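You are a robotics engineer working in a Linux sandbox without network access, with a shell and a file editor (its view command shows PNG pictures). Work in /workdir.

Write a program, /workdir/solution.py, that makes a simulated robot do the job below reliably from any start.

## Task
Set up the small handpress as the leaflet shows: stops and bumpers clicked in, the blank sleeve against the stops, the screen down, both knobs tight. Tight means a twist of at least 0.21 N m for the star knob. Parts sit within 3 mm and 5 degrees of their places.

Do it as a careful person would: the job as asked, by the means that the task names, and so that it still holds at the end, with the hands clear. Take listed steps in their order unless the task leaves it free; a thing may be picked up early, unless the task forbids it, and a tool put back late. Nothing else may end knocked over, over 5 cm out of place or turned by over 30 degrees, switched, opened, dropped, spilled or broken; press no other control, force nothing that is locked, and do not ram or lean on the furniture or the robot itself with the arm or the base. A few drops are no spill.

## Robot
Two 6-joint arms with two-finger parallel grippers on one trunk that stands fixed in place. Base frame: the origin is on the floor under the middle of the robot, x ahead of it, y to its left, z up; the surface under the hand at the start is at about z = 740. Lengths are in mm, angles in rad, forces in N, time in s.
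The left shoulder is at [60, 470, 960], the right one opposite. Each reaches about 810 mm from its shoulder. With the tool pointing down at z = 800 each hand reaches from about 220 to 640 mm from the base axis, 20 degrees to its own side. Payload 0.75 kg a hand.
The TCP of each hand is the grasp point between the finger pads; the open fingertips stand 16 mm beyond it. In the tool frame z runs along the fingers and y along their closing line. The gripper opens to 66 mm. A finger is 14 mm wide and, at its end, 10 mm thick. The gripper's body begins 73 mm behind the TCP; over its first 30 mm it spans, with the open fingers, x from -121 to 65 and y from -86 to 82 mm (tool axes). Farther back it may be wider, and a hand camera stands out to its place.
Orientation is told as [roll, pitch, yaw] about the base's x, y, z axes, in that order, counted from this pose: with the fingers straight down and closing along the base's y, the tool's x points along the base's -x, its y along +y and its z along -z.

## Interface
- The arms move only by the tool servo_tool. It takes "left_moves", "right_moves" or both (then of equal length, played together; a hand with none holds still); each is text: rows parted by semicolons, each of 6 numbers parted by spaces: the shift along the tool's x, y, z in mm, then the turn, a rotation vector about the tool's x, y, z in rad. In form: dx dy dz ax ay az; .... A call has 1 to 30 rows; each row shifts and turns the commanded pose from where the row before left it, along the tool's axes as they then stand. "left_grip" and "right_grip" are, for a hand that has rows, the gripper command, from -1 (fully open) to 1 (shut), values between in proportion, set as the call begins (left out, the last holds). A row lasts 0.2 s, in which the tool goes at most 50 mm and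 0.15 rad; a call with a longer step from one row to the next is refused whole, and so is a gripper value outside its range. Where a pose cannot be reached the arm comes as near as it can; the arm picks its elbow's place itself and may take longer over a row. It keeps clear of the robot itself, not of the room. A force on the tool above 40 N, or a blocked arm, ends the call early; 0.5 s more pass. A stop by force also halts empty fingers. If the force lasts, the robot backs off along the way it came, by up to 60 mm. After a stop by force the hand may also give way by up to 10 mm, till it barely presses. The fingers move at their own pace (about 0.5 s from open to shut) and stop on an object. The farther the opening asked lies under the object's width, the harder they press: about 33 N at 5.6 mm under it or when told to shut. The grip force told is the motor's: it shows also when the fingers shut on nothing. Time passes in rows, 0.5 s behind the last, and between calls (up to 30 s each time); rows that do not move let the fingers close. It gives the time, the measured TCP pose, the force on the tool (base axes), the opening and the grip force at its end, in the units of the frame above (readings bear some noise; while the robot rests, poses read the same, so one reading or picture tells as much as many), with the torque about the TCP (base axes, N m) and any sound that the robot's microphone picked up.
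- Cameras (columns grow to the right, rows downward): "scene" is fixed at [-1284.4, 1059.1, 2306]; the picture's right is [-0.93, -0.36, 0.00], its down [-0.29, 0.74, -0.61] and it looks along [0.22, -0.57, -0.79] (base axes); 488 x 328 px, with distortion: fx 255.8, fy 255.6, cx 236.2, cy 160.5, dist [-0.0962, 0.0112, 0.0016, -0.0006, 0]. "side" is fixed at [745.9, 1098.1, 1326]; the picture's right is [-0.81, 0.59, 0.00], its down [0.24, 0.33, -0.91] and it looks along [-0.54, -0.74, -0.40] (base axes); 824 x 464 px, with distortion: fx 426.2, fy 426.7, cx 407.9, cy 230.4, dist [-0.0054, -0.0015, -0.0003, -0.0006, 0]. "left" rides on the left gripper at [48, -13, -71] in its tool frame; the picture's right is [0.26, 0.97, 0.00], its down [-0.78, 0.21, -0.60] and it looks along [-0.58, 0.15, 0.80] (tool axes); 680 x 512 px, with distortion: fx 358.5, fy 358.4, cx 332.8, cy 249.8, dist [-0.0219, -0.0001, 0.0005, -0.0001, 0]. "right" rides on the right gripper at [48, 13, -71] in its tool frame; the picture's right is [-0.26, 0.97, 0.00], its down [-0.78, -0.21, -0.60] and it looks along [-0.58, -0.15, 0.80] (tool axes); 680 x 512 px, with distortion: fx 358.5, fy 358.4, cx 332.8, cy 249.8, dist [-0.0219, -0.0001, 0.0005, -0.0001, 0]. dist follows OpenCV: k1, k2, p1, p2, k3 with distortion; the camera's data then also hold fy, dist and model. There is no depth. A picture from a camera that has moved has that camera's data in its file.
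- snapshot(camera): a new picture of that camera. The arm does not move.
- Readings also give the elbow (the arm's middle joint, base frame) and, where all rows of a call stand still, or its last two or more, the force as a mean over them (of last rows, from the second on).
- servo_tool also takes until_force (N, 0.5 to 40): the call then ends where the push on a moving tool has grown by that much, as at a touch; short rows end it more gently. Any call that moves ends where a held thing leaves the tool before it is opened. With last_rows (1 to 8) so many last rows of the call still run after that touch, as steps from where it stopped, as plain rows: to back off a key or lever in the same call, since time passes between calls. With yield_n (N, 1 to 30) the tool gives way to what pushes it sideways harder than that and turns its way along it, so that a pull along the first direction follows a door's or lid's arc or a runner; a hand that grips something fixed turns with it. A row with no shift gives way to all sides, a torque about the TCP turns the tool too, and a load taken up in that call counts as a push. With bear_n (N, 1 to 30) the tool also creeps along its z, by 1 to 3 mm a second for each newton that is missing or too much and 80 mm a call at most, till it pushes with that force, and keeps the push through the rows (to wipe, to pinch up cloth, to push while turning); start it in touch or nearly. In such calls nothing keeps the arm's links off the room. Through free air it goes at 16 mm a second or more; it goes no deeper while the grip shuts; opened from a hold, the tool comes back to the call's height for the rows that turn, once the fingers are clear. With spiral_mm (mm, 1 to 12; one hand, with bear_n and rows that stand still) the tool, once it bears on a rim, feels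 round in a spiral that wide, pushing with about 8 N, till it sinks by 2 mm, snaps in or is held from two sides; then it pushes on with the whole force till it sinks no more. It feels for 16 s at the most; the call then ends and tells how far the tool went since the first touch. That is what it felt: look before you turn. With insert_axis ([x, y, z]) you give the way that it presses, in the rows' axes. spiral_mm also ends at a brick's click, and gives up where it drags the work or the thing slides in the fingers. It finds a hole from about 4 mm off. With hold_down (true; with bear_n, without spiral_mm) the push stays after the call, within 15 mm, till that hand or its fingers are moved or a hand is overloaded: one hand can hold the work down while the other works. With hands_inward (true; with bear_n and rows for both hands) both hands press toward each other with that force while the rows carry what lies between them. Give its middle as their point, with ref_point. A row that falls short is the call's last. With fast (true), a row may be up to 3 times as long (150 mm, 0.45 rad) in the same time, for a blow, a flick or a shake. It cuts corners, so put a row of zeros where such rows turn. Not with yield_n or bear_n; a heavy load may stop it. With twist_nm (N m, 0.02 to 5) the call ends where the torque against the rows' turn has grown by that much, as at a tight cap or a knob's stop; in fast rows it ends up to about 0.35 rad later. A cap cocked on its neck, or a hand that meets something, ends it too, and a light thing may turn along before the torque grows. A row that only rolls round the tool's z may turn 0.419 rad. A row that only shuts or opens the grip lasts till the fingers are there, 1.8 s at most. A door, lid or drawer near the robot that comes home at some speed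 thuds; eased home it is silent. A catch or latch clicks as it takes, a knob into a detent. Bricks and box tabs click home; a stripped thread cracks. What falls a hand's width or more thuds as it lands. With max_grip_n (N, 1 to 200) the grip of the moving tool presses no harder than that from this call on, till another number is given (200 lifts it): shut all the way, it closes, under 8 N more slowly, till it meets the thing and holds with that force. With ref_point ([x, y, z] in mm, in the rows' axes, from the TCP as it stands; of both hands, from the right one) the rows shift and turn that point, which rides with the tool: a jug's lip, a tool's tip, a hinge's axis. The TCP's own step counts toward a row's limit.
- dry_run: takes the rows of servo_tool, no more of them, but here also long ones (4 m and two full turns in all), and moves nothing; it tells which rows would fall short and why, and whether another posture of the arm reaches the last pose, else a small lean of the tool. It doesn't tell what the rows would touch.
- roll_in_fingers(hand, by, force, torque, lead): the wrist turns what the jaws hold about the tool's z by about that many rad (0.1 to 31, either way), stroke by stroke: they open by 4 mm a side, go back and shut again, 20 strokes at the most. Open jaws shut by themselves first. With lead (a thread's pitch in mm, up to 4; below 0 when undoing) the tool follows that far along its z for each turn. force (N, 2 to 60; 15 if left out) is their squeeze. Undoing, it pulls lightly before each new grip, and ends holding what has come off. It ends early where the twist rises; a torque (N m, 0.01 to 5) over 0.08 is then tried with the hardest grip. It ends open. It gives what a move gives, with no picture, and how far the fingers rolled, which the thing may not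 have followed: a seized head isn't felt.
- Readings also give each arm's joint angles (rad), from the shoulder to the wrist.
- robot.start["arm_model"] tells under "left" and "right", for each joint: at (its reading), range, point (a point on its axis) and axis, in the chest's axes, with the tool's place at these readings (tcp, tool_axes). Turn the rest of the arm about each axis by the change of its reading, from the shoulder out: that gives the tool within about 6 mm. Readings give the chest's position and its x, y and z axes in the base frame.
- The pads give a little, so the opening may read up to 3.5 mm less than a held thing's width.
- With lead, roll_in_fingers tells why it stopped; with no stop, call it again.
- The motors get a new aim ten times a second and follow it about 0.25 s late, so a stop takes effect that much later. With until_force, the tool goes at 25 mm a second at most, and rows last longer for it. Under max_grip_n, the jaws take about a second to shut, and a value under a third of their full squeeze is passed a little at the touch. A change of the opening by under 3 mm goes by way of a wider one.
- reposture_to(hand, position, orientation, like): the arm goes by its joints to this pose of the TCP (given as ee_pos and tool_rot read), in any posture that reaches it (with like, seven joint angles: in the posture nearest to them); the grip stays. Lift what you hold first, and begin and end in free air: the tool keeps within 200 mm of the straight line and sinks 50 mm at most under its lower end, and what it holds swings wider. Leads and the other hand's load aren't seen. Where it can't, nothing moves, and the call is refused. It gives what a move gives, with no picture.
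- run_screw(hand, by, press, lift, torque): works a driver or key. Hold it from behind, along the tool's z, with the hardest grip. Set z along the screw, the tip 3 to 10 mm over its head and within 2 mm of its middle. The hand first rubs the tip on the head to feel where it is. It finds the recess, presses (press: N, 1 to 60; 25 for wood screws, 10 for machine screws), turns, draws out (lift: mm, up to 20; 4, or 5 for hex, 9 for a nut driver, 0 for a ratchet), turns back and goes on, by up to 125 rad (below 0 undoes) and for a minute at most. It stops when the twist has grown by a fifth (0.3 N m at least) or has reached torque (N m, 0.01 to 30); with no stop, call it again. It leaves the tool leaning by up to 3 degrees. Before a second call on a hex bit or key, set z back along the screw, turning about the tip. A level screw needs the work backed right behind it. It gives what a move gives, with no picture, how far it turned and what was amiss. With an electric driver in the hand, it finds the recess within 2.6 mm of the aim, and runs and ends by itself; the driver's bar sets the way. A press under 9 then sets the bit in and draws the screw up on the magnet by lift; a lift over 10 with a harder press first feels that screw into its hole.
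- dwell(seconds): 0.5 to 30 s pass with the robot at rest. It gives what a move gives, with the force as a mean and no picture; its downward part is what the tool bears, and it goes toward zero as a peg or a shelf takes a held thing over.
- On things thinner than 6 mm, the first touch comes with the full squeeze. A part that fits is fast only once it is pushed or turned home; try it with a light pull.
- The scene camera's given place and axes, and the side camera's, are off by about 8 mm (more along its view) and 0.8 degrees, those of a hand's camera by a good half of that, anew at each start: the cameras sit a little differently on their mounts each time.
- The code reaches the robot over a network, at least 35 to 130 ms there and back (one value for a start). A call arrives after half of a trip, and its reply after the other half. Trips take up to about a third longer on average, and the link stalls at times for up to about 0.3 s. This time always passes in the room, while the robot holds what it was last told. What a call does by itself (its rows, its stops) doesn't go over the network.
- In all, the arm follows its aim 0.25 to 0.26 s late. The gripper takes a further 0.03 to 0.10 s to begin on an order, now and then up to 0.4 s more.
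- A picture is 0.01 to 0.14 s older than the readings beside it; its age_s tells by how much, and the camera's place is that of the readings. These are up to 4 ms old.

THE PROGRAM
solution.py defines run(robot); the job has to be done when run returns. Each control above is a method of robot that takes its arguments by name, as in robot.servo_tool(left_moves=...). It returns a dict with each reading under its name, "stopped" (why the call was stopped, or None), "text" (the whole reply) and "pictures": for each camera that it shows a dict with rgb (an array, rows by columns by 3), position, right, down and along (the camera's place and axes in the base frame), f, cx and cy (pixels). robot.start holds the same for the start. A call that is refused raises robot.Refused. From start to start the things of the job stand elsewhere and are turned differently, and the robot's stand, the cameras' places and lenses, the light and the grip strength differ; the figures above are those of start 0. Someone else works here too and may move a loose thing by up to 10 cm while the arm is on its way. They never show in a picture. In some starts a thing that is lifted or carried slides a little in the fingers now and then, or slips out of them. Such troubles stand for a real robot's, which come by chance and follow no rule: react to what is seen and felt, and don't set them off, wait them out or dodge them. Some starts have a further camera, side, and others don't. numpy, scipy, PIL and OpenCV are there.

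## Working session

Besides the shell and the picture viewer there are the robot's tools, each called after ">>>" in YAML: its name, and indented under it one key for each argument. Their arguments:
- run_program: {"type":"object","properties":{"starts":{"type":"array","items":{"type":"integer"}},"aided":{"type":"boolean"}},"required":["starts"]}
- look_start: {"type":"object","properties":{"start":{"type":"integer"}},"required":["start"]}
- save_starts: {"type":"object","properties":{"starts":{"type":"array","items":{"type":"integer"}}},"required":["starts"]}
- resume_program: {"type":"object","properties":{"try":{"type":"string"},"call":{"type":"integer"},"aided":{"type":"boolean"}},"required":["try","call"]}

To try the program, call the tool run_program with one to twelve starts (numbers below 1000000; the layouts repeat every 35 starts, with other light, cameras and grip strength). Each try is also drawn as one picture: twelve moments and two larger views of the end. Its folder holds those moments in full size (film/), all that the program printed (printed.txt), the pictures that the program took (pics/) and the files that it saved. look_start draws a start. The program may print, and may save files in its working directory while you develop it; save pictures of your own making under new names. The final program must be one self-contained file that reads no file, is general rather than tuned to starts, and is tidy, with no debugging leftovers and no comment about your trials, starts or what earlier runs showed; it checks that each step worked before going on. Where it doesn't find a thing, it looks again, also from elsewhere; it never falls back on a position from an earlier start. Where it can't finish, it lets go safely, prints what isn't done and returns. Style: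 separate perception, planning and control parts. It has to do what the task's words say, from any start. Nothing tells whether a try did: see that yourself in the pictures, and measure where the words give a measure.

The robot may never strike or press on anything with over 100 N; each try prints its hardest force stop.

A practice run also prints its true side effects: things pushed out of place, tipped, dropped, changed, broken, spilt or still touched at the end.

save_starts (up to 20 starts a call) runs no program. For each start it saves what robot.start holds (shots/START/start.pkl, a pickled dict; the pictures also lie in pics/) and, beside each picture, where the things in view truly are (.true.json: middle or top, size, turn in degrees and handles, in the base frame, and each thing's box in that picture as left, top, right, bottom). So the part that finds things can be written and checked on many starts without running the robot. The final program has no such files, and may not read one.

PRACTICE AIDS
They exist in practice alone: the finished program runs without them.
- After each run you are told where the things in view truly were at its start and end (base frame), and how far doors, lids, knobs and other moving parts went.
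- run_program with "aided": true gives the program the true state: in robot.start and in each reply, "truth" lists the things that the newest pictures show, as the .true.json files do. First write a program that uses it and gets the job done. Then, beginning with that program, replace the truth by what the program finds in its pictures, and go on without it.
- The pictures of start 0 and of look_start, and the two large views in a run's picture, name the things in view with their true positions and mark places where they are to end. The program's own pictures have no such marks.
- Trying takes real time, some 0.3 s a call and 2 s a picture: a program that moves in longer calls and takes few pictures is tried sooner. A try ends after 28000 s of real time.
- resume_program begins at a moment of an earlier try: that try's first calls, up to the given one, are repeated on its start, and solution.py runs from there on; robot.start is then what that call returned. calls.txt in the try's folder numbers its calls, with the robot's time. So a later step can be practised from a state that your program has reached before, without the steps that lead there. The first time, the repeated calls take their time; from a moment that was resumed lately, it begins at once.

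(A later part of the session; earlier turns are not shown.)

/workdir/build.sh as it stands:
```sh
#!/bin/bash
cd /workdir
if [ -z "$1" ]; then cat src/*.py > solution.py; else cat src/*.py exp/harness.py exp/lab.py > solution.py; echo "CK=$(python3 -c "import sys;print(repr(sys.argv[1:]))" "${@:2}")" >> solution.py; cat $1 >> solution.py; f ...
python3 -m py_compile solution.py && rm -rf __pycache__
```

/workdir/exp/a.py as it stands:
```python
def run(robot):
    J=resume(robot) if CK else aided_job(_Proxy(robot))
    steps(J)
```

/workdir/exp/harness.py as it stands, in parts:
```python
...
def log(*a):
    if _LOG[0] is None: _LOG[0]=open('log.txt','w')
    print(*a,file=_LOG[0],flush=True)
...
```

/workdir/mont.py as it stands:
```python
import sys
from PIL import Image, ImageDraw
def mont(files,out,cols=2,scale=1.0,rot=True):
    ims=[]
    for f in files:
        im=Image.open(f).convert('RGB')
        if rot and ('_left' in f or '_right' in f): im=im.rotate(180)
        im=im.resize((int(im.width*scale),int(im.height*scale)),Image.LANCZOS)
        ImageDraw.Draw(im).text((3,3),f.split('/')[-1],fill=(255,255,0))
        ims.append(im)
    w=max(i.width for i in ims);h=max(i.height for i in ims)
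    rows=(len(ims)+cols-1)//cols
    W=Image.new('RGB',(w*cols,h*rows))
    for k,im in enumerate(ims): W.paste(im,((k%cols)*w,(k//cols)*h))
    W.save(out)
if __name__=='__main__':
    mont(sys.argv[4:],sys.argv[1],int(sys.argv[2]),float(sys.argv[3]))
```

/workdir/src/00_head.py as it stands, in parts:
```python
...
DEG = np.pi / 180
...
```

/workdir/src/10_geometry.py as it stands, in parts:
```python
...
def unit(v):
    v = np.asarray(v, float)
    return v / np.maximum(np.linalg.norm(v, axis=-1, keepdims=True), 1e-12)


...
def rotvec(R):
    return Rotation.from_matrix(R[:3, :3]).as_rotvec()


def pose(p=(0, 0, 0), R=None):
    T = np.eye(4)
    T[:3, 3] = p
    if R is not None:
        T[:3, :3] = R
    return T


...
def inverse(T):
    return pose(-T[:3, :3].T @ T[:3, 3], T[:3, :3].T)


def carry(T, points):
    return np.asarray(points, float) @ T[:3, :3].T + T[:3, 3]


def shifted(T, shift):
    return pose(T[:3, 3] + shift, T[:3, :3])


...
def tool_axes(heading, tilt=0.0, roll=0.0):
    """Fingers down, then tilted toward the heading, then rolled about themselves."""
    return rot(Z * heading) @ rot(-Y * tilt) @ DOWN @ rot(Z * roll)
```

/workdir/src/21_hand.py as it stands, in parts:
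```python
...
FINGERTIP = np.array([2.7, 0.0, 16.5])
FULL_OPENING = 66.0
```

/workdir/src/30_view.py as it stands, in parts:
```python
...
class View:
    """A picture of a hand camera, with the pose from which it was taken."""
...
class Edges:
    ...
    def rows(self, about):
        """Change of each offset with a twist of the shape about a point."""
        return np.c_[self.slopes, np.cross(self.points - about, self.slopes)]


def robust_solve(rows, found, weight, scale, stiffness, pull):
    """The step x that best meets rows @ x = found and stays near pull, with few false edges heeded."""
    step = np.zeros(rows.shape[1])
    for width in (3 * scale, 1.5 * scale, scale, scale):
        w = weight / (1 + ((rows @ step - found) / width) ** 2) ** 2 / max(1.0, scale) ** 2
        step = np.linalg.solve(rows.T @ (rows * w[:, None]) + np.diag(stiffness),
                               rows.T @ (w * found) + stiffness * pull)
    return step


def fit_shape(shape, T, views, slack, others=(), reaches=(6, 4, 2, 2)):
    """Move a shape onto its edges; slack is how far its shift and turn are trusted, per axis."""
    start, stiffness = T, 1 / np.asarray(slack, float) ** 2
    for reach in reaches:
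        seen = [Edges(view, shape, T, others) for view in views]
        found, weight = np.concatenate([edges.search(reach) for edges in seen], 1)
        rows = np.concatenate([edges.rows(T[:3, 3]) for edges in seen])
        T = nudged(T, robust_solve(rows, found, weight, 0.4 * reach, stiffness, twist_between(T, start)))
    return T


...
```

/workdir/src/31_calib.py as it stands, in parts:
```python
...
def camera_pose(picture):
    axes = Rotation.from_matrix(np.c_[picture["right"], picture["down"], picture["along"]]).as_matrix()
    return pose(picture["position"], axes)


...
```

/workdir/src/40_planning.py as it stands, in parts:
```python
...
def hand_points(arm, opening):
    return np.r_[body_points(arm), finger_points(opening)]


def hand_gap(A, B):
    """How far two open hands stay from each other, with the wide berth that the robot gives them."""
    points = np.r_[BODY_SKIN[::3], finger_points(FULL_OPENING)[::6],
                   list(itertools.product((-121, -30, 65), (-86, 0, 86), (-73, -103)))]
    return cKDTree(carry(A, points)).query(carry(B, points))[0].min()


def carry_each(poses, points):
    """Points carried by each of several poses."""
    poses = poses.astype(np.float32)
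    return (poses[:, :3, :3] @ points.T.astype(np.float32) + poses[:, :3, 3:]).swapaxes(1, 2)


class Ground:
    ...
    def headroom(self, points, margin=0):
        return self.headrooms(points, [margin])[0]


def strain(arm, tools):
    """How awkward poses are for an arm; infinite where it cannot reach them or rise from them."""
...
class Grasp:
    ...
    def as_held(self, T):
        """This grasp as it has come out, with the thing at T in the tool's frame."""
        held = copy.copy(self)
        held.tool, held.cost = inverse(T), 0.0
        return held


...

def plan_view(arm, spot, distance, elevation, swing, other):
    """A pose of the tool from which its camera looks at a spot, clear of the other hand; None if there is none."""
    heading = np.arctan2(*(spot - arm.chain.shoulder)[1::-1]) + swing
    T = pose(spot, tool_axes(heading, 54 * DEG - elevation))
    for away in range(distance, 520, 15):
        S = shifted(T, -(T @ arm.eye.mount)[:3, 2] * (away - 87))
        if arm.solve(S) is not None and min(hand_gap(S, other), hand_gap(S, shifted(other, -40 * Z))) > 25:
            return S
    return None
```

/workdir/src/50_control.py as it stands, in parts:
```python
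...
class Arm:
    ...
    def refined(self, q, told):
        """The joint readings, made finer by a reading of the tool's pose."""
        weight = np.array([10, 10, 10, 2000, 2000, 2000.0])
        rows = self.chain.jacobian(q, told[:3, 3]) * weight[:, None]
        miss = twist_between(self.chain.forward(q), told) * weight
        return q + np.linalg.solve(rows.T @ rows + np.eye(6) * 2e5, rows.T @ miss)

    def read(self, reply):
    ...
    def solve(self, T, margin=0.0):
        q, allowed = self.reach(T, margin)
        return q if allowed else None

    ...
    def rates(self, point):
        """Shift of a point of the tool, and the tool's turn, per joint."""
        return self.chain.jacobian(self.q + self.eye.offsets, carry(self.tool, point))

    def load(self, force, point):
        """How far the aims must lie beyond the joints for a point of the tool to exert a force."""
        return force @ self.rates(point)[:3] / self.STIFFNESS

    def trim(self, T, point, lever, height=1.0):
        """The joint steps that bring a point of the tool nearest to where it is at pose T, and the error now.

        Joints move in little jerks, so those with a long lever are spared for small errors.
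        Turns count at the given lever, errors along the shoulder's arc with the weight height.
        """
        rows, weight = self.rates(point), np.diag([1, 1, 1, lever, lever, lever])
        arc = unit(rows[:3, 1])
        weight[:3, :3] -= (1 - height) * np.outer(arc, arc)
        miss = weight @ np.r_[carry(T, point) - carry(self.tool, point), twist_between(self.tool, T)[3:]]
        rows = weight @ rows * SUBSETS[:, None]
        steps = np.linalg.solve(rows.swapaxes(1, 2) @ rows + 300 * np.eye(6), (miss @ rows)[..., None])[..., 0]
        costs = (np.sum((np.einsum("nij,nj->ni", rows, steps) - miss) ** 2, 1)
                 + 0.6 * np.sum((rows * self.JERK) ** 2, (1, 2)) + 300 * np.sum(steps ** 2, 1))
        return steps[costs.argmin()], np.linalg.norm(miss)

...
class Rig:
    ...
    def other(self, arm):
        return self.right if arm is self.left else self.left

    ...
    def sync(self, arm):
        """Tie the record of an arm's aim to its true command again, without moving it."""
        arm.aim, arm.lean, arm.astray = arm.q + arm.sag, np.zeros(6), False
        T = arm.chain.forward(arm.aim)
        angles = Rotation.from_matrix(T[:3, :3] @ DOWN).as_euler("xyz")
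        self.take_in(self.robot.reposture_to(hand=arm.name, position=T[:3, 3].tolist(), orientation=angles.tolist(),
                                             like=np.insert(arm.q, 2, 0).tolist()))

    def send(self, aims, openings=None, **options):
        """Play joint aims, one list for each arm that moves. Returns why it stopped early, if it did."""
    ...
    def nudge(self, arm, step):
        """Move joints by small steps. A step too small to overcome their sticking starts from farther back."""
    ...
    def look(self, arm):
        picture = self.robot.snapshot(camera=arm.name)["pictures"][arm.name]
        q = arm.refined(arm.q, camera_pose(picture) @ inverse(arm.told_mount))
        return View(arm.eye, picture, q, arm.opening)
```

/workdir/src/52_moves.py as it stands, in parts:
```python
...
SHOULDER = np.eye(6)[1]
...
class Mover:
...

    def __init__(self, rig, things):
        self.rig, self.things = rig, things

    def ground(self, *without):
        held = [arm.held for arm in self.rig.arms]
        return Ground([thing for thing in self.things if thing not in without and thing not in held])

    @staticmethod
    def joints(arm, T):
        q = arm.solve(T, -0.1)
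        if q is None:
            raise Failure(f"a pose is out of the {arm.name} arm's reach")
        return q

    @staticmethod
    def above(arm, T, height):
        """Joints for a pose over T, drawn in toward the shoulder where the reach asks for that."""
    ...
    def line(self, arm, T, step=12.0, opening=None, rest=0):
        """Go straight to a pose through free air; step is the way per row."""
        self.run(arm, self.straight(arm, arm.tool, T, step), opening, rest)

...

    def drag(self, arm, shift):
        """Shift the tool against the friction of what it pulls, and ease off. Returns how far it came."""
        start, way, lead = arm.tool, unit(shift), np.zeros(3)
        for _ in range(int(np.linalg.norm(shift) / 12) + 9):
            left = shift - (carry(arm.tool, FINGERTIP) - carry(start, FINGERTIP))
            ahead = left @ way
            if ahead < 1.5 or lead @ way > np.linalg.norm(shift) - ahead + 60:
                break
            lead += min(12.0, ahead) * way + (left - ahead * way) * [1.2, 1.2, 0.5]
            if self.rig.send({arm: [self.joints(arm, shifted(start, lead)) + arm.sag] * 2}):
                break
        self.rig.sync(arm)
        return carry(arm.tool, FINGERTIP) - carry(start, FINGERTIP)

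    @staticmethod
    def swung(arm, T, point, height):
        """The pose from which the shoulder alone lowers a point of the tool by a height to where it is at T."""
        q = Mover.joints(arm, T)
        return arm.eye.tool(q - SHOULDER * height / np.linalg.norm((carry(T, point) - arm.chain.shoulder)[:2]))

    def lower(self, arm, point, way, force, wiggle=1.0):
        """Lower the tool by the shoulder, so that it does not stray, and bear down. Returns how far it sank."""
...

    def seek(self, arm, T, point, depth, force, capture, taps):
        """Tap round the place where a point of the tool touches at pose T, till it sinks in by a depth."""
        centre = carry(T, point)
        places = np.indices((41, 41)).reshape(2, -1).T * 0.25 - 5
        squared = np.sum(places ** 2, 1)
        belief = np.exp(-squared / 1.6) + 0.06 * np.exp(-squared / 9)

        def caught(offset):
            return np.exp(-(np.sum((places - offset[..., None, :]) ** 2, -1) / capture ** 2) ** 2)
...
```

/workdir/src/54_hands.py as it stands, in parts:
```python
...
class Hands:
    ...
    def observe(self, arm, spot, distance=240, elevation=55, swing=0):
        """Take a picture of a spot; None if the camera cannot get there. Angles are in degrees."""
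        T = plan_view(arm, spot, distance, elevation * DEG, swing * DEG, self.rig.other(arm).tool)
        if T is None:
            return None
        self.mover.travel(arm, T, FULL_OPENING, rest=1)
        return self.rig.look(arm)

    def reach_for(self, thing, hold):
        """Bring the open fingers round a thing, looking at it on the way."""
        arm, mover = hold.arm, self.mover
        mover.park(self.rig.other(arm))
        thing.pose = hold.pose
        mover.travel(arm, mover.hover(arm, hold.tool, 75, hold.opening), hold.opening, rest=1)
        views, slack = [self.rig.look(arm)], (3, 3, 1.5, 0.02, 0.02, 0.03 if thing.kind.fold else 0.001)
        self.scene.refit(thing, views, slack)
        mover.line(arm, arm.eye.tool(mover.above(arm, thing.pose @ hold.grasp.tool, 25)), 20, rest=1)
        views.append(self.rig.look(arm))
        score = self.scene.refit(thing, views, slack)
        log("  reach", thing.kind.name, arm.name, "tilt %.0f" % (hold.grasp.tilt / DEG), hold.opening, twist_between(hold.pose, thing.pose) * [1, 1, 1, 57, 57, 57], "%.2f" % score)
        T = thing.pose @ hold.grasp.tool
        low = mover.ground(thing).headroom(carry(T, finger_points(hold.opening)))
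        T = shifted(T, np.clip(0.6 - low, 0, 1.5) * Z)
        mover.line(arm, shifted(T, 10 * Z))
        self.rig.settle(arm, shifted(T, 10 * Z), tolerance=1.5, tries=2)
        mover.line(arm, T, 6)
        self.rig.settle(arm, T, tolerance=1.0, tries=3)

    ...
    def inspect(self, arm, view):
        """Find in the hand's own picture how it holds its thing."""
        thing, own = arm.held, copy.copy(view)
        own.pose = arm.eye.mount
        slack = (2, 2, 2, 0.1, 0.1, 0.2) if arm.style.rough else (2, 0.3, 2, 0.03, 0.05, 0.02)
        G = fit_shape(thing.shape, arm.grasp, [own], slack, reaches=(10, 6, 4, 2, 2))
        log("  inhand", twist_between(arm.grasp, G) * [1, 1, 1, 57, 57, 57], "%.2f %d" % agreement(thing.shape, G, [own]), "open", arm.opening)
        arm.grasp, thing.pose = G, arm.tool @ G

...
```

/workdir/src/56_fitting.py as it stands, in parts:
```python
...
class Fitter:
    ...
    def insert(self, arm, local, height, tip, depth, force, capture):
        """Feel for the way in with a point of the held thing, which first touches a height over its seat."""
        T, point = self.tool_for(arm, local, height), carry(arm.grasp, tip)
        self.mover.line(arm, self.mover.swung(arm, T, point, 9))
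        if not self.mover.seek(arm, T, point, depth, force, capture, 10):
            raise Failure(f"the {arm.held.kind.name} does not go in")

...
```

View /workdir/v/a.png

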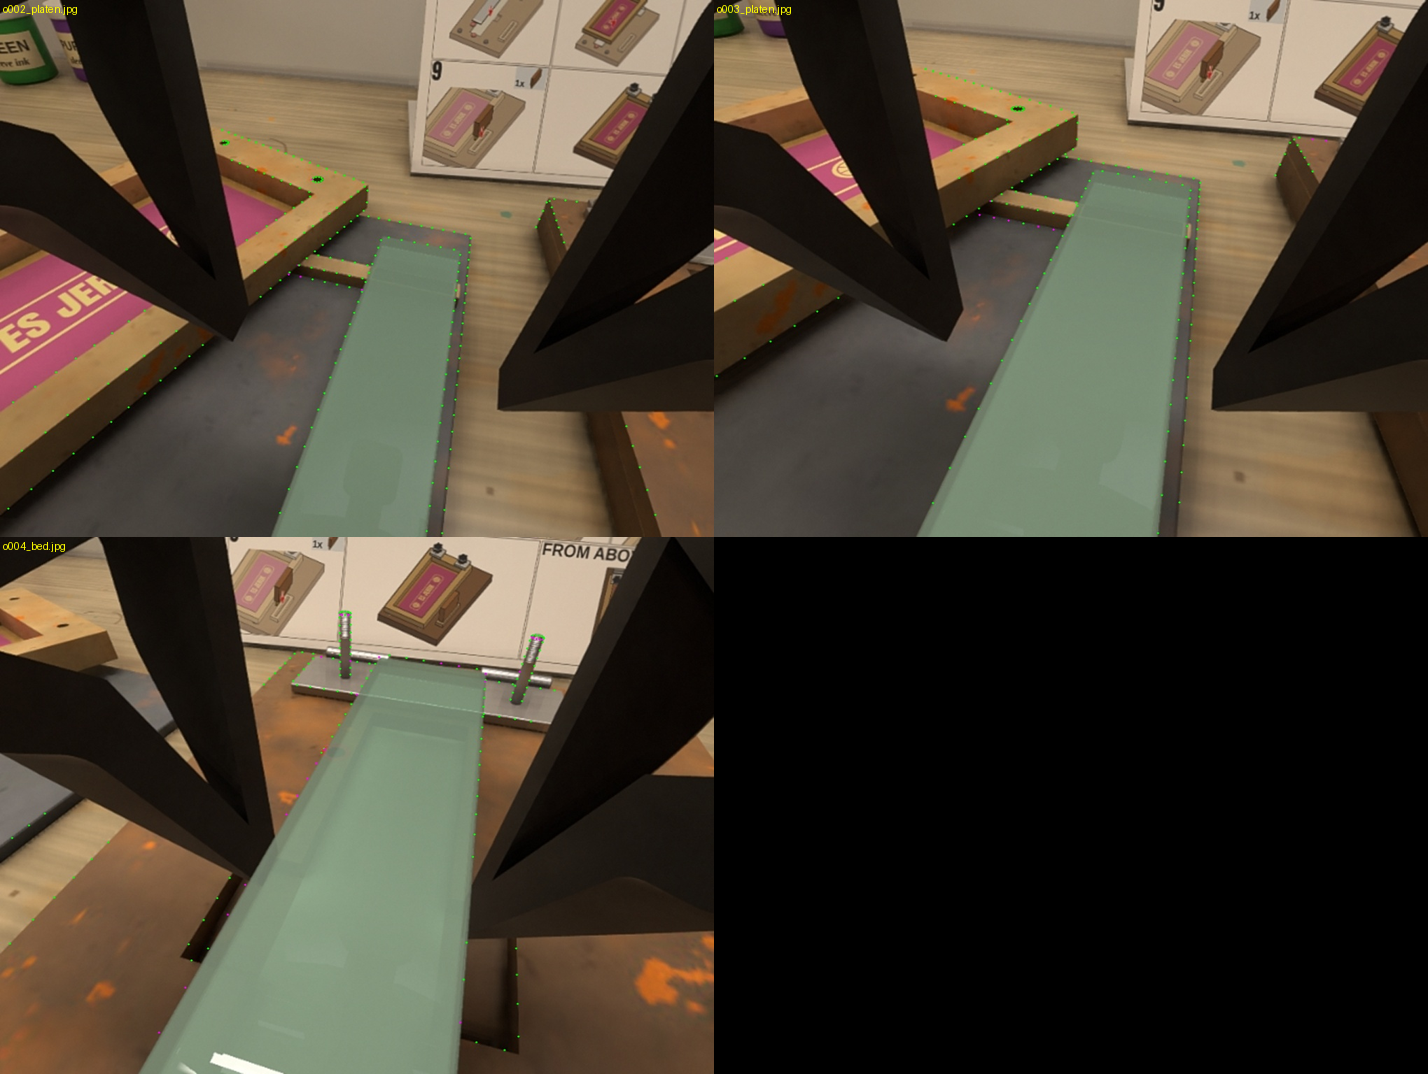

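```bash
cd /workdir; python3 - <<'E'
p='src/50_control.py'; s=open(p).read()
s=s.replace("np.diag([1, 1, 1, lever, lever, lever])","np.diag([1.0, 1.0, 1.0, lever, lever, lever])")
open(p,'w').write(s)
p='src/52_moves.py'; s=open(p).read()
a=s.index('    def drag('); b=s.index('    @staticmethod\n    def swung')
s=s[:a]+'''    def drag(self, arm, shift):
        """Shift the tool against the friction of what it pulls, and ease off. Returns how far it came."""
        start, length, way = arm.tool, np.linalg.norm(shift), unit(shift)
        force, came = 4 * way, np.zeros(3)
        while came @ way < length - 1.5 and np.linalg.norm(force) < 36:
            goal = min(came @ way + 8, length) * way
            aim = self.joints(arm, shifted(start, goal)) + arm.sag + arm.load(force, FINGERTIP)
            if self.rig.send({arm: [aim] * 2}):
                break
            came, before = carry(arm.tool, FINGERTIP) - carry(start, FINGERTIP), came
            aside = came - (came @ way) * way
            force = force + 3 * way * ((came - before) @ way < 0.4 * (goal - before) @ way) - 0.4 * aside
            log("   drag", came, force)
        self.rig.sync(arm)
        return carry(arm.tool, FINGERTIP) - carry(start, FINGERTIP)

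'''+s[b:]
open(p,'w').write(s)
p='src/40_planning.py'; s=open(p).read()
s=s.replace('''        """This grasp as it has come out, with the thing at T in the tool's frame."""
        held = copy.copy(self)
        held.tool, held.cost = inverse(T), 0.0
        return held
''','''        """This grasp as it has come out, with the thing at T in the tool's frame; small errors are passed over."""
        held, error = copy.copy(self), T @ self.tool
        if np.linalg.norm(carry(error, FINGERTIP) - FINGERTIP) > 4 or np.linalg.norm(rotvec(error)) > 0.07:
            held.tool = inverse(T)
        held.cost = 0.0
        return held
''')
open(p,'w').write(s)
E
cat > lg.sh <<'E'
for d in "$@"; do echo == $d; grep -v "^[a-z]* \[.*\] 0\.[0-9]*$" runs/$d/log.txt | grep -v '^    [a-zA-Z^~ ]' | sed 's/  */ /g; s/\[ /[/g; s/ \]/]/g; s/File ".*", //' | cut -c1-${W:-170}; done
E
./build.sh exp/a.py /workdir/runs/039_start5/s0.pkl 32
```

```text
(no output)
```

>>> resume_program:
  try: "039_start5"
  call: 32
  aided: true

```text
start 5: the program ran to its end; ended at 383 s after 245 calls; force stops 0; side effects: none; picture: runs/040_start5/film.png
truly, at the start (base frame, mm): press bed middle [472.0, 0.0, 761.0], turned -90.0 degrees; glass platen middle [441.0, 213.0, 762.0], turned -95.0 degrees; blank sleeve middle [462.0, -407.0, 759.0], turned 0.0 degrees; sleeve screen middle [497.0, 380.0, 768.0], turned -114.0 degrees; clamp jaw middle [415.0, -262.0, 752.0], turned -148.0 degrees; clamp jaw middle [488.0, -476.0, 744.0], turned -91.0 degrees; small squeegee middle [587.0, -295.0, 787.0], turned -90.0 degrees; register stop middle [324.0, -161.0, 746.0], turned 156.0 degrees; register stop middle [408.0, -161.0, 746.0], turned -16.0 degrees; register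 stop middle [432.0, -205.0, 760.0], turned -90.0 degrees; screen bumper middle [476.0, -154.0, 747.0], turned -50.0 degrees; screen bumper middle [532.0, -205.0, 761.0], turned -90.0 degrees; star knob middle [355.0, -230.0, 759.0], turned 75.0 degrees; star knob middle [358.0, -349.0, 759.0], turned 57.0 degrees; fittings board middle [462.0, -310.0, 754.0], turned -90.0 degrees; screen hinge middle [614.0, 25.0, 775.0], turned to -0.0 degrees (shut 0.0, open 65.0)
truly, at the end (base frame, mm): press bed middle [423.0, 1.0, 761.0], turned -91.0 degrees; glass platen middle [413.0, 26.0, 765.0], turned -91.0 degrees; blank sleeve middle [419.0, 23.0, 771.0], turned 179.0 degrees; sleeve screen middle [497.0, 380.0, 768.0], turned -114.0 degrees; clamp jaw middle [415.0, -262.0, 752.0], turned -148.0 degrees; clamp jaw middle [488.0, -476.0, 744.0], turned -91.0 degrees; small squeegee middle [587.0, -295.0, 787.0], turned -90.0 degrees; register stop middle [499.0, 58.0, 768.0], turned 135.0 degrees; register stop middle [329.0, 61.0, 768.0], turned -44.0 degrees; register stop middle [277.0, 28.0, 768.0], turned -45.0 degrees; screen bumper middle [270.0, 92.0, 769.0], turned -75.0 degrees; screen bumper middle [268.0, -36.0, 769.0], turned -1.0 degrees; star knob middle [355.0, -230.0, 759.0], turned 75.0 degrees; star knob middle [358.0, -349.0, 759.0], turned 57.0 degrees; screen hinge middle [565.0, 24.0, 775.0], turned to -0.0 degrees (shut 0.0, open 65.0); screen board middle [450.0, 309.0, 749.0], turned -95.0 degrees
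truly, parts that move: screen hinge turns from 0 (shut) to 65 (open) degrees: -0 at the start, -0 to -0 on the way, -0 at the end
FAILED at 6
```

```bash
cd /workdir; bash lg.sh 040_start5
```

```text
== 040_start5
CHECKPOINT s0 32 29.0
 drag [-3.25 0.65 -1.46] [-4. -0.26 0.58]
 drag [-3.39 0.68 -1.36] [-7. -0.53 1.13]
 drag [-6.21 -0.98 -1.31] [-10. -0.14 1.65]
 drag [-9.8 -1.67 -1.16] [-10. 0.53 2.11]
 drag [-13.74 -2.88 -0.91] [-10. 1.68 2.48]
 drag [-15.26 -2.98 -0.84] [-13. 2.87 2.81]
 drag [-19.57 -2.77 -0.86] [-13. 3.98 3.16]
 drag [-22.38 -2.21 -0.92] [-16. 4.86 3.53]
 drag [-29.98 -0.79 -1.23] [-16. 5.18 4.02]
 drag [-41.8 1.91 -1.34] [-16. 4.41 4.56]
 drag [-52.28 3.59 -1.06] [-16. 2.98 4.98]
pulled 45.0 [-52.69 2.98 -1.06] [-1.16 0.37 0.34 -0.03 0.03 -0.87] 0.87 [-49.86 0.37 0.34]
leg platen [439.1 212.13 757.48] 0.6 t 52
 reach platen left tilt 5 66.0 [2.08 -0.35 -0.79 -0.08 0.26 0.05] 0.82
 inhand [-0.74 0.39 -0.61 -0.08 -0.34 0.09] 0.78 44 open 49.7
leg platen [439.03 214.17 780.13] 0.4 held t 70
 inhand [0.53 -0.02 -0.13 -0.18 -0.04 0.08] 0.76 44 open 49.7
 bed [0.67 0.93 0.28 -0.01 0.01 0.03] 0.74
 lead (2, 8, 6, 4, 4.5) [5.63 -3.33 14.62 -8.41 -2.13 -0.02] [-2.8 1.8 -0.4]
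 lead (2, 8, -2, 4, 4.5) [1.35 0.12 11.13 -8.08 -1.71 1.1] [9.2 -8. -6.5]
 lead (0, 8, -2, 4, 4) [0.99 -1.52 10.32 -8.2 0.06 0.21] [-1.2 4.3 -2.9]
 lead (0, 8, -1, -2, 4) [0.99 0.32 9.98 -8.58 0.03 -0.07] [8.8 -12.7 -5.9]
 lead (0, 0, -1, -1, 2) [1.32 0.84 7.76 -0.58 -0.57 0.25] [-1.3 2.1 -0.3]
 lead (0, 0, 0, 0, 0) [1.18 0.46 1.8 -0.48 -0.03 -0.14] [-1.6 3.5 1.7]
 platen left -0.6325833582925497 [1.19 0.41 -0.63 -0.66 0.02 -0.17]
CHECKPOINT s1 83 91.8
leg stop [319.66 -161.83 747.46] 1.7 t 92
 reach stop left tilt 30 52.0 [-0.98 0.49 0.55 0.05 0.44 0.] 0.60
 inhand [-0.98 0.12 -0.58 -0.02 -1.69 0.] 0.49 23 open 20.4
leg stop [318.3 -159.3 772.96] 0.8 held t 106
 inhand [-1.12 0.26 1.71 0.28 2.1 -0.07] 0.60 24 open 20.4
 bed [-0.85 0.61 0.09 -0.05 0.06 -0.14] 0.74
 tap 0 0 [0. 0.] [0.17 0.98] [0.12 1.68 -0.96] [0.13 1.86 -1.07] [-0.5 0.5 5.4]
 tap 1 1 [0. -0.25] [0.67 -0.76] [1.91 -0.35 -1.08] [1.96 -0.35 -1.08] [-0.1 -1.5 4.9]
 tap 2 1 [-0.25 -0.25] [-1.09 -0.44] [-0.51 0.23 -1.03] [-0.31 0.17 -1.12] [-0.6 0.1 6.3]
 tap 3 0 [0. -0.75] [0.14 0.04] [0.85 0.11 -1.08] [1.32 -0.16 -1.16] [0.9 -0.7 5.5]
 tap 4 1 [-0.5 -0.75] [-0.64 -0.67] [0.37 0.16 -0.98] [0.53 0.14 -1.07] [-4. 2.4 4.1]
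 tap 5 2 [-0.5 -1.] [-1.21 -0.81] [-0.43 0.24 -1.08] [-0.26 0.1 -1.08] [-1. 0.6 4.6]
 tap 6 2 [-0.5 -1.25] [-0.23 -2.41] [0.12 -2.4 -1.59] [0.1 -3.07 -2.26] [0.06 -2.89 -3.52] [0.3 -0.8 0.8]
 press 12 -1.988097633342818 ['heard: snap']
CHECKPOINT s2 140 170.7
leg stop [402.87 -161.73 747.31] 1.1 t 171
 reach stop right tilt 10 52.0 [-0.49 0. 0.4 -0.29 -0.17 -0.] 0.61
 inhand [-1.92 -0.07 -0.32 -0.08 -0.16 0.01] 0.55 15 open 20.1
leg stop [403.09 -160.71 776.1] 0.8 held t 185
 inhand [-0.19 -0.05 0.67 -0.19 0.14 0.02] 0.46 15 open 20.1
 bed [0.64 -0.46 -1.07 0.08 0.06 0.44] 0.57
 tap 0 0 [0. 0.] [-0.52 0.07] [-0.8 0.27 -2.88] [-0.78 0.07 -5.56] [-1.3 -2.2 1.5]
 press 12 -0.39067638265487403 ['heard: snap']
CHECKPOINT s3 167 212.2
leg stop [427.07 -206.25 761.42] 1.2 t 212
 reach stop right tilt 0 52.0 [0.3 -0.23 -0.91 0.08 0.22 -0.] 0.52
 inhand [-0.24 -0.14 -0.57 -0.4 1.44 0.] 0.46 18 open 20.3
leg stop [426.16 -207.32 789.44] 0.4 held t 225
 inhand [-0.16 -0.15 0.2 -0.82 0.32 0.01] 0.60 18 open 20.3
 bed [-0.76 -1.5 0.27 -0.01 -0.05 -0.3] 0.68
 tap 0 0 [0. 0.] [0.65 -0.21] [0.28 -1.76 -0.8] [0.05 -2. -0.92] [-1. -1.6 5.2]
 tap 1 2 [0. 0.25] [0.03 0.73] [0.01 0.53 -1.6] [0.21 1.09 -2.92] [0.41 0.91 -4.03] [1.8 0.8 2.6]
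 press 12 -0.49667765514004714 ['heard: snap']
CHECKPOINT s4 201 264.1
leg bumper [471.59 -155.38 748.95] 1.0 t 264
 reach bumper right tilt 15 50.0 [-0.3 1.06 -1.65 0.22 -0.07 0.] 0.80
 inhand [0.73 -0.18 -2.15 -0.57 1.67 0.07] 0.63 17 open 18.5
leg bumper [470.49 -155.58 776.17] 0.7 held t 282
 inhand [0.1 -0.03 0.02 0.17 -0.04 -0.02] 0.63 17 open 18.5
 bed [0.15 0.01 0.25 0.03 -0. -0.04] 0.69
 tap 0 0 [0. 0.] [-0.87 -0.32] [-0.7 -1.33 0.34] [-0.49 -1.14 0.23] [0.6 -0.2 6.9]
 tap 1 1 [0.25 0.25] [-0.17 -0.35] [-0.73 0.3 -2.31] [-0.36 0.37 -4.62] [0.1 3. 1.3]
 press 12 -0.5972204610804965 ['heard: snap']
CHECKPOINT s5 234 315.5
leg bumper [527.2 -206.81 762.6] 1.2 t 316
 reach bumper right tilt 0 50.0 [0.11 0.07 -1.19 -0.27 0.4 -0.] 0.62
 inhand [0.52 0. -0.36 -0.02 -0.34 -0.] 0.55 15 open 18.9
leg bumper [526.83 -207.96 788.38] 0.3 held t 329
 inhand [0.27 -0.1 -0.39 -0.53 1.44 0.] 0.59 15 open 18.9
 bed [-0.31 0.58 -0.2 -0.02 -0.01 0.24] 0.64
 tap 0 1 [0. 0.] [0.11 -0.45] [-0.34 0.44 -1.15] [-0.27 0.5 -2.17] [-0.04 0.72 -2.68] [-0.03 0.81 -3.5] [0.17 1.03 -4.] [-1.2 -0.7 1.4]
CHECKPOINT s6 258 352.4
leg sleeve [455.94 -408.84 758.51] 1.5 t 352
 reach sleeve right tilt -20 66.0 [-0.02 0.03 -0.29 -0.34 0.14 0.03] 0.87
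 inhand [-0.09 -0.18 0.18 -0.01 -0.03 -0.13] 0.78 32 open 43.2
leg sleeve [455.81 -408.44 787.88] 1.3 held t 365
 inhand [-0.03 -0.06 0.05 -0.02 -0.05 -0.02] 0.78 32 open 43.2
 bed [0.36 -0.75 0.27 0.01 0.01 -0.24] 0.67
^^^^^^^^^^^^^^^^^^^^^^^^^^^^^^^^^^^^^^^^^^^
 line 1840, in sleeve
 line 808, in refit_bed
 line 2159, in f
 line 794, in refit
 line 584, in fit_shape
 line 523, in __init__
AttributeError: 'NoneType' object has no attribute 'origin'
```

```bash
cd /workdir; ls runs/040_start5/*.jpg | tr '\n' ' '; python3 mont.py v/a.png 2 0.75 runs/040_start5/o00[67]*.jpg runs/040_start5/o010*.jpg runs/040_start5/o013*.jpg
```

```text
runs/040_start5/o001_bed.jpg runs/040_start5/o002_platen.jpg runs/040_start5/o003_platen.jpg runs/040_start5/o004_bed.jpg runs/040_start5/o005_stop.jpg runs/040_start5/o006_stop.jpg runs/040_start5/o007_bed.jpg runs/040_start5/o008_stop.jpg runs/040_start5/o009_stop.jpg runs/040_start5/o010_bed.jpg runs/040_start5/o011_stop.jpg runs/040_start5/o012_stop.jpg runs/040_start5/o013_bed.jpg runs/040_start5/o014_bumper.jpg runs/040_start5/o015_bumper.jpg runs/040_start5/o016_bed.jpg runs/040_start5/o017_bumper.jpg runs/040_start5/o018_bumper.jpg runs/040_start5/o019_bed.jpg runs/040_start5/o020_sleeve.jpg runs/040_start5/o021_sleeve.jpg runs/040_start5/o022_bed.jpg 
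```

View /workdir/v/a.png

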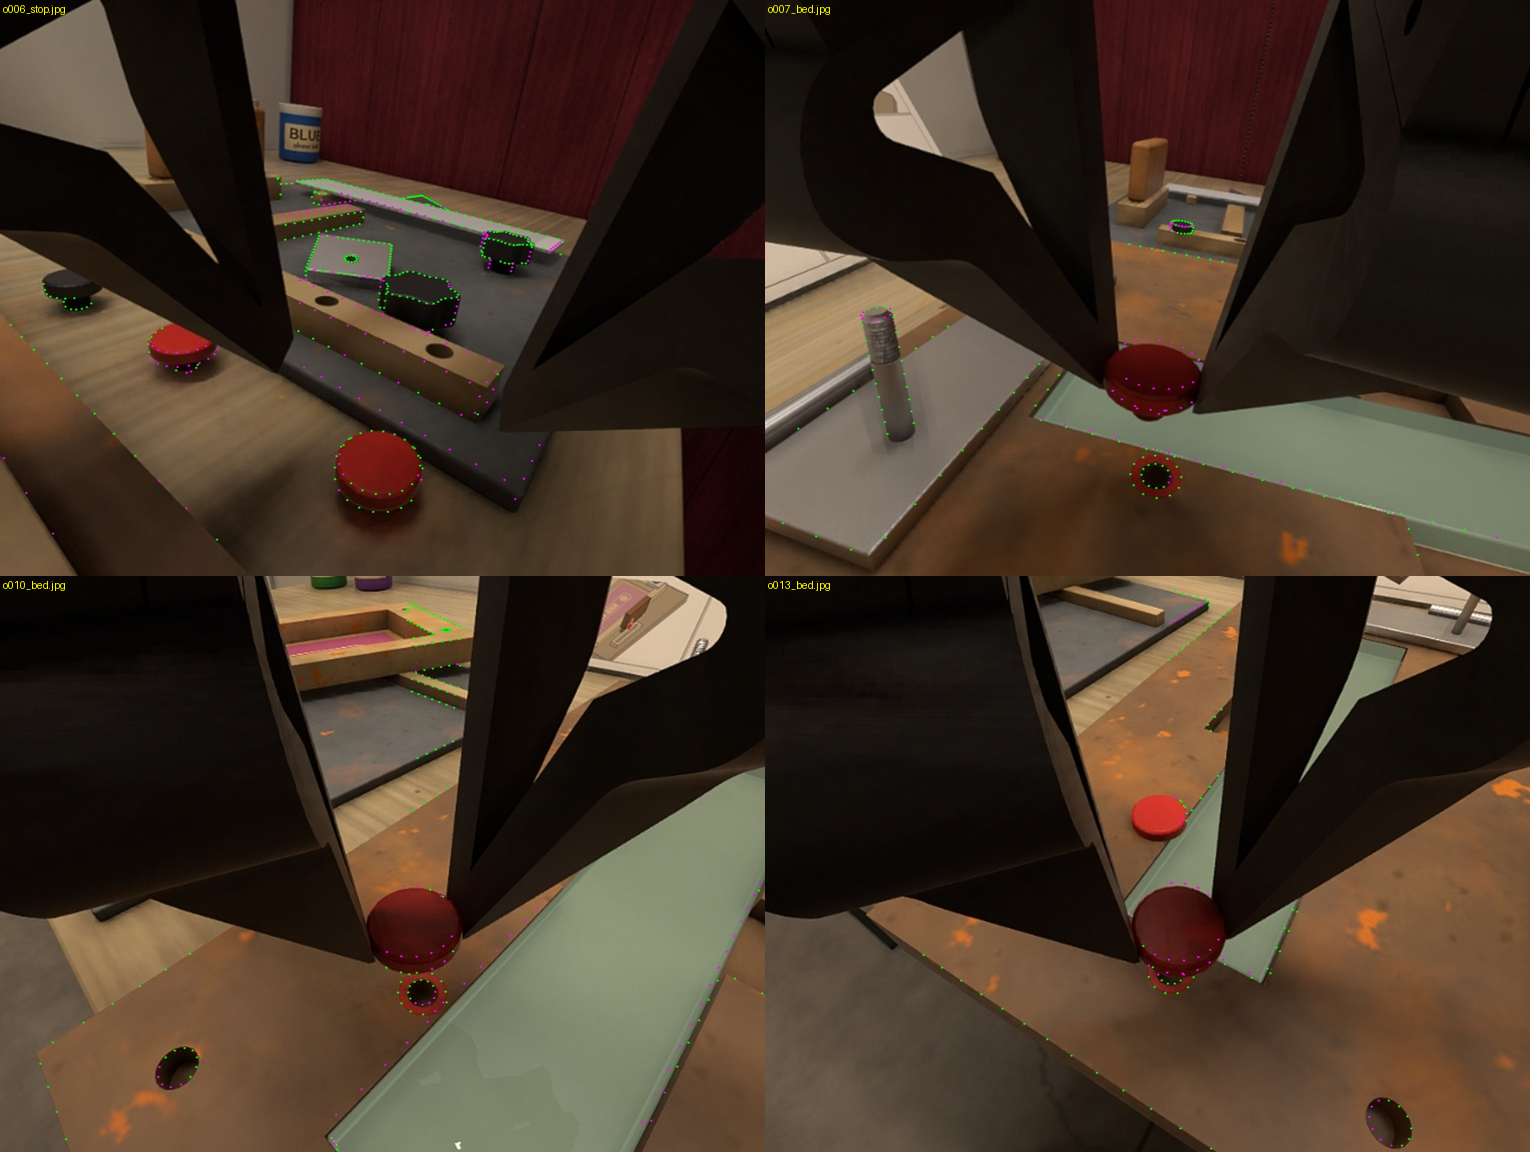

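```bash
cd /workdir; python3 - <<'E'
p='src/30_view.py'; s=open(p).read()
s=s.replace("step = np.linalg.solve(rows.T @ (rows * w[:, None]) + np.diag(stiffness),\n                               rows.T @ (w * found) + stiffness * pull)","step = np.linalg.solve(rows.T @ (rows * w[:, None]) + stiffness, rows.T @ (w * found) + stiffness @ pull)")
s=s.replace('''def fit_shape(shape, T, views, slack, others=(), reaches=(6, 4, 2, 2)):
    """Move a shape onto its edges; slack is how far its shift and turn are trusted, per axis."""
    start, stiffness = T, 1 / np.asarray(slack, float) ** 2
''','''def fit_shape(shape, T, views, slack, others=(), reaches=(6, 4, 2, 2), pinned=(0, 0, 0)):
    """Move a shape onto its edges; slack is how far it may shift and turn per axis, but not along pinned."""
    start, stiffness = T, np.diag(1 / np.asarray(slack, float) ** 2)
    stiffness[:3, :3] += 50 * np.outer(pinned, pinned)
''')
open(p,'w').write(s)

p='src/50_control.py'; s=open(p).read()
s=s.replace('''        q = arm.refined(arm.q, camera_pose(picture) @ inverse(arm.told_mount))
        return View(arm.eye, picture, q, arm.opening)''','''        arm.q = arm.refined(arm.q, camera_pose(picture) @ inverse(arm.told_mount))
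        if arm.held:
            arm.held.pose = arm.tool @ arm.grasp
        return View(arm.eye, picture, arm.q, arm.opening)''')
open(p,'w').write(s)

p='src/40_planning.py'; s=open(p).read()
a=s.index('def plan_view')
s=s[:a]+'''def plan_view(arm, spot, distance, elevation, swing, ground, other):
    """A free pose of the tool from which its camera looks at a spot about as asked; None if there is none."""
    heading = np.arctan2(*(spot - arm.chain.shoulder)[1::-1]) + swing
    changes = np.array(list(itertools.product((0, 30, 60, 100, 150, 220), (0, -0.2, 0.2, -0.4, -0.6), (0, -0.4, 0.4))))
    cameras = [pose(spot, tool_axes(heading + aside, 54 * DEG - elevation - higher) @ arm.eye.mount[:3, :3])
               @ pose(-(distance + farther) * Z) for farther, higher, aside in changes]
    tools = np.array(cameras) @ inverse(arm.eye.mount)
    costs = 0.3 * strain(arm, tools) + np.abs(changes) @ (0.01, 2, 1)
    costs[ground.headroom(carry_each(tools, hand_points(arm, FULL_OPENING)[::3]), 12) < 25] = np.inf
    for k in np.argsort(costs)[:np.isfinite(costs).sum()]:
        if min(hand_gap(tools[k], other), hand_gap(tools[k], shifted(other, -40 * Z))) > 25:
            return tools[k]
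    return None


'''
open(p,'w').write(s)

p='src/54_hands.py'; s=open(p).read()
s=s.replace("swing * DEG, self.rig.other(arm).tool)","swing * DEG, self.mover.ground(), self.rig.other(arm).tool)")
s=s.replace("(3, 3, 1.5, 0.02, 0.02, 0.03 if thing.kind.fold else 0.001)","(3, 3, 0.15, 0.003, 0.003, 0.001 if round_and_level else 0.05)")
s=s.replace("        views, slack = [self.rig.look(arm)]","        round_and_level = not thing.kind.fold and abs(thing.pose[2, 2]) > 0.98\n        views, slack = [self.rig.look(arm)]")
a=s.index('        slack = (2, 2, 2, 0.1'); b=s.index('        log("  inhand"')
s=s[:a]+'''        sight = unit(FINGERTIP - own.origin)
        slack = (2, 2, 2, 0.1, 0.1, 0.2) if arm.style.rough else (2, 0.3, 2, 0.01, 0.05 if thing.kind.fold else 0.01, 0.02)
        G = fit_shape(thing.shape, arm.grasp, [own], slack, reaches=(10, 6, 4, 2, 2), pinned=sight)
'''+s[b:]
open(p,'w').write(s)

p='src/52_moves.py'; s=open(p).read()
s=s.replace('''            goal = min(came @ way + 8, length) * way
''','''            goal = (came @ way + min(8, 0.6 * (length - came @ way))) * way
''').replace('''            force = force + 3 * way * ((came - before) @ way < 0.4 * (goal - before) @ way) - 0.4 * aside
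''','''            lag = (goal - came) @ way
            force = force + way * (3.0 if (came - before) @ way < 0.3 else np.clip(0.4 * lag, -3, 2)) - 0.3 * aside
''').replace("while came @ way < length - 1.5 and","while came @ way < length - 2.5 and")
a=s.index('    def seek(')
s=s[:a]+'''    def seek(self, arm, T, point, sight, depth, force, capture, taps):
        """Tap round the place where a point of the tool touches at pose T, till it sinks in by a depth.

        A picture tells that place least well along its line of sight; the height of the touches makes up for that.
        """
        centre = carry(T, point)
        places = np.indices((49, 49)).reshape(2, -1).T * 0.25 - 6

        def caught(offset):
            return np.exp(-(np.sum((places - offset[..., None, :]) ** 2, -1) / capture ** 2) ** 2)

        catches, untried = caught(places), np.ones(len(places))
        heights, drift = [], np.zeros(2)
        for tap in range(taps):
            surface = np.median(heights) if heights else 0.0
            squared = np.sum((places - sight[:2] * surface * sight[2] / (sight[2] ** 2 + 0.15)) ** 2, 1)
            belief = untried * (np.exp(-squared / 2) + 0.08 * np.exp(-squared / 10))
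            chances = catches @ belief
            goal = self.swung(arm, shifted(T, np.r_[places[chances.argmax()] - drift, surface]), point, 5.0)
            if tap:
                self.rig.nudge(arm, SHOULDER * (surface + 5 - (carry(arm.tool, point) - centre)[2]) / arm.rates(point)[2, 1])
            for attempt in range(8):
                here, arc = carry(arm.tool, point) - centre, arm.rates(point)[:3, 1]
                landing = (here + arc * (surface - here[2]) / arc[2])[:2]
                if caught(landing + drift) @ belief > (0.7 - 0.06 * attempt) * chances.max():
                    break
                self.rig.nudge(arm, arm.trim(goal, point, 40.0, 0.3)[0])
            sank = self.lower(arm, point, max((carry(arm.tool, point) - centre)[2] - surface, 0.1), force)
            trace = [carry(arm.tool, point) - centre]
            while sank > 0.3 and (carry(arm.tool, point) - centre)[2] > min(surface, 0) - depth:
                sank = self.lower(arm, point, 0, force)
                trace.append(carry(arm.tool, point) - centre)
            here = carry(arm.tool, point) - centre
            log("  tap", tap, attempt, places[chances.argmax()], landing, *trace[:1], *trace[1:][-1:])
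            if here[2] <= min(surface, 0) - depth:
                return True
            untried *= 1 - 0.8 * caught(here[:2])
            drift += 0.3 * (np.clip(here[:2] - landing, -2, 2) - drift)
            heights.append(here[2])
        return False
'''
open(p,'w').write(s)

p='src/56_fitting.py'; s=open(p).read()
s=s.replace('''        self.mover.line(arm, self.mover.swung(arm, T, point, 9))
        if not self.mover.seek(arm, T, point, depth, force, capture, 10):''','''        sight = unit(carry(T, point) - (arm.tool @ arm.eye.mount)[:3, 3])
        self.mover.line(arm, self.mover.swung(arm, T, point, 6))
        if not self.mover.seek(arm, T, point, sight, depth, force, capture, 12):''')
open(p,'w').write(s)
E
./build.sh exp/a.py /workdir/runs/040_start5/s6.pkl 258; grep -n "" runs/040_start5/calls.txt | sed -n '256,260p' | cut -c1-100; tail -2 runs/040_start5/calls.txt | cut -c1-100
```

```text
256:256 350.3 s servo_tool
257:257 351.2 s servo_tool
258:258 352.4 s servo_tool
259:259 356.6 s servo_tool
260:260 356.7 s snapshot
276 381.9 s servo_tool
277 383.3 s servo_tool
```

>>> resume_program:
  try: "040_start5"
  call: 258
  aided: true

```text
start 5: the program ran to its end; ended at 702 s after 243 calls; force stops 0; side effects: sp knob1 is still touched; picture: runs/041_start5/film.png
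truly, at the start (base frame, mm): press bed middle [472.0, 0.0, 761.0], turned -90.0 degrees; glass platen middle [441.0, 213.0, 762.0], turned -95.0 degrees; blank sleeve middle [462.0, -407.0, 759.0], turned 0.0 degrees; sleeve screen middle [497.0, 380.0, 768.0], turned -114.0 degrees; clamp jaw middle [415.0, -262.0, 752.0], turned -148.0 degrees; clamp jaw middle [488.0, -476.0, 744.0], turned -91.0 degrees; small squeegee middle [587.0, -295.0, 787.0], turned -90.0 degrees; register stop middle [324.0, -161.0, 746.0], turned 156.0 degrees; register stop middle [408.0, -161.0, 746.0], turned -16.0 degrees; register stop middle [432.0, -205.0, 760.0], turned -90.0 degrees; screen bumper middle [476.0, -154.0, 747.0], turned -50.0 degrees; screen bumper middle [532.0, -205.0, 761.0], turned -90.0 degrees; star knob middle [355.0, -230.0, 759.0], turned 75.0 degrees; star knob middle [358.0, -349.0, 759.0], turned 57.0 degrees; fittings board middle [462.0, -310.0, 754.0], turned -90.0 degrees; screen hinge middle [614.0, 25.0, 775.0], turned to -0.0 degrees (shut 0.0, open 65.0)
truly, at the end (base frame, mm): press bed middle [422.0, 1.0, 761.0], turned -91.0 degrees; glass platen middle [412.0, 27.0, 765.0], turned -91.0 degrees; blank sleeve middle [412.0, 27.0, 771.0], turned 179.0 degrees; sleeve screen middle [417.0, 27.0, 786.0], turned -91.0 degrees; clamp jaw middle [565.0, 72.0, 796.0], turned -90.0 degrees; clamp jaw middle [564.0, -24.0, 796.0], turned -91.0 degrees; small squeegee middle [587.0, -295.0, 787.0], turned -90.0 degrees; star knob middle [355.0, -230.0, 759.0], turned 75.0 degrees; star knob middle [560.0, 71.0, 823.0], turned 69.0 degrees; screen hinge middle [564.0, 24.0, 775.0], turned to -0.0 degrees (shut 0.0, open 65.0); leaflet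 middle [809.0, 15.0, 873.0], turned -85.0 degrees; screen board middle [450.0, 309.0, 749.0], turned -95.0 degrees; fittings board middle [462.0, -310.0, 754.0], turned -90.0 degrees
truly, parts that move: screen hinge turns from 0 (shut) to 65 (open) degrees: -0 at the start, -0 to 1.3 on the way, -0 at the end
FAILED at 10
```

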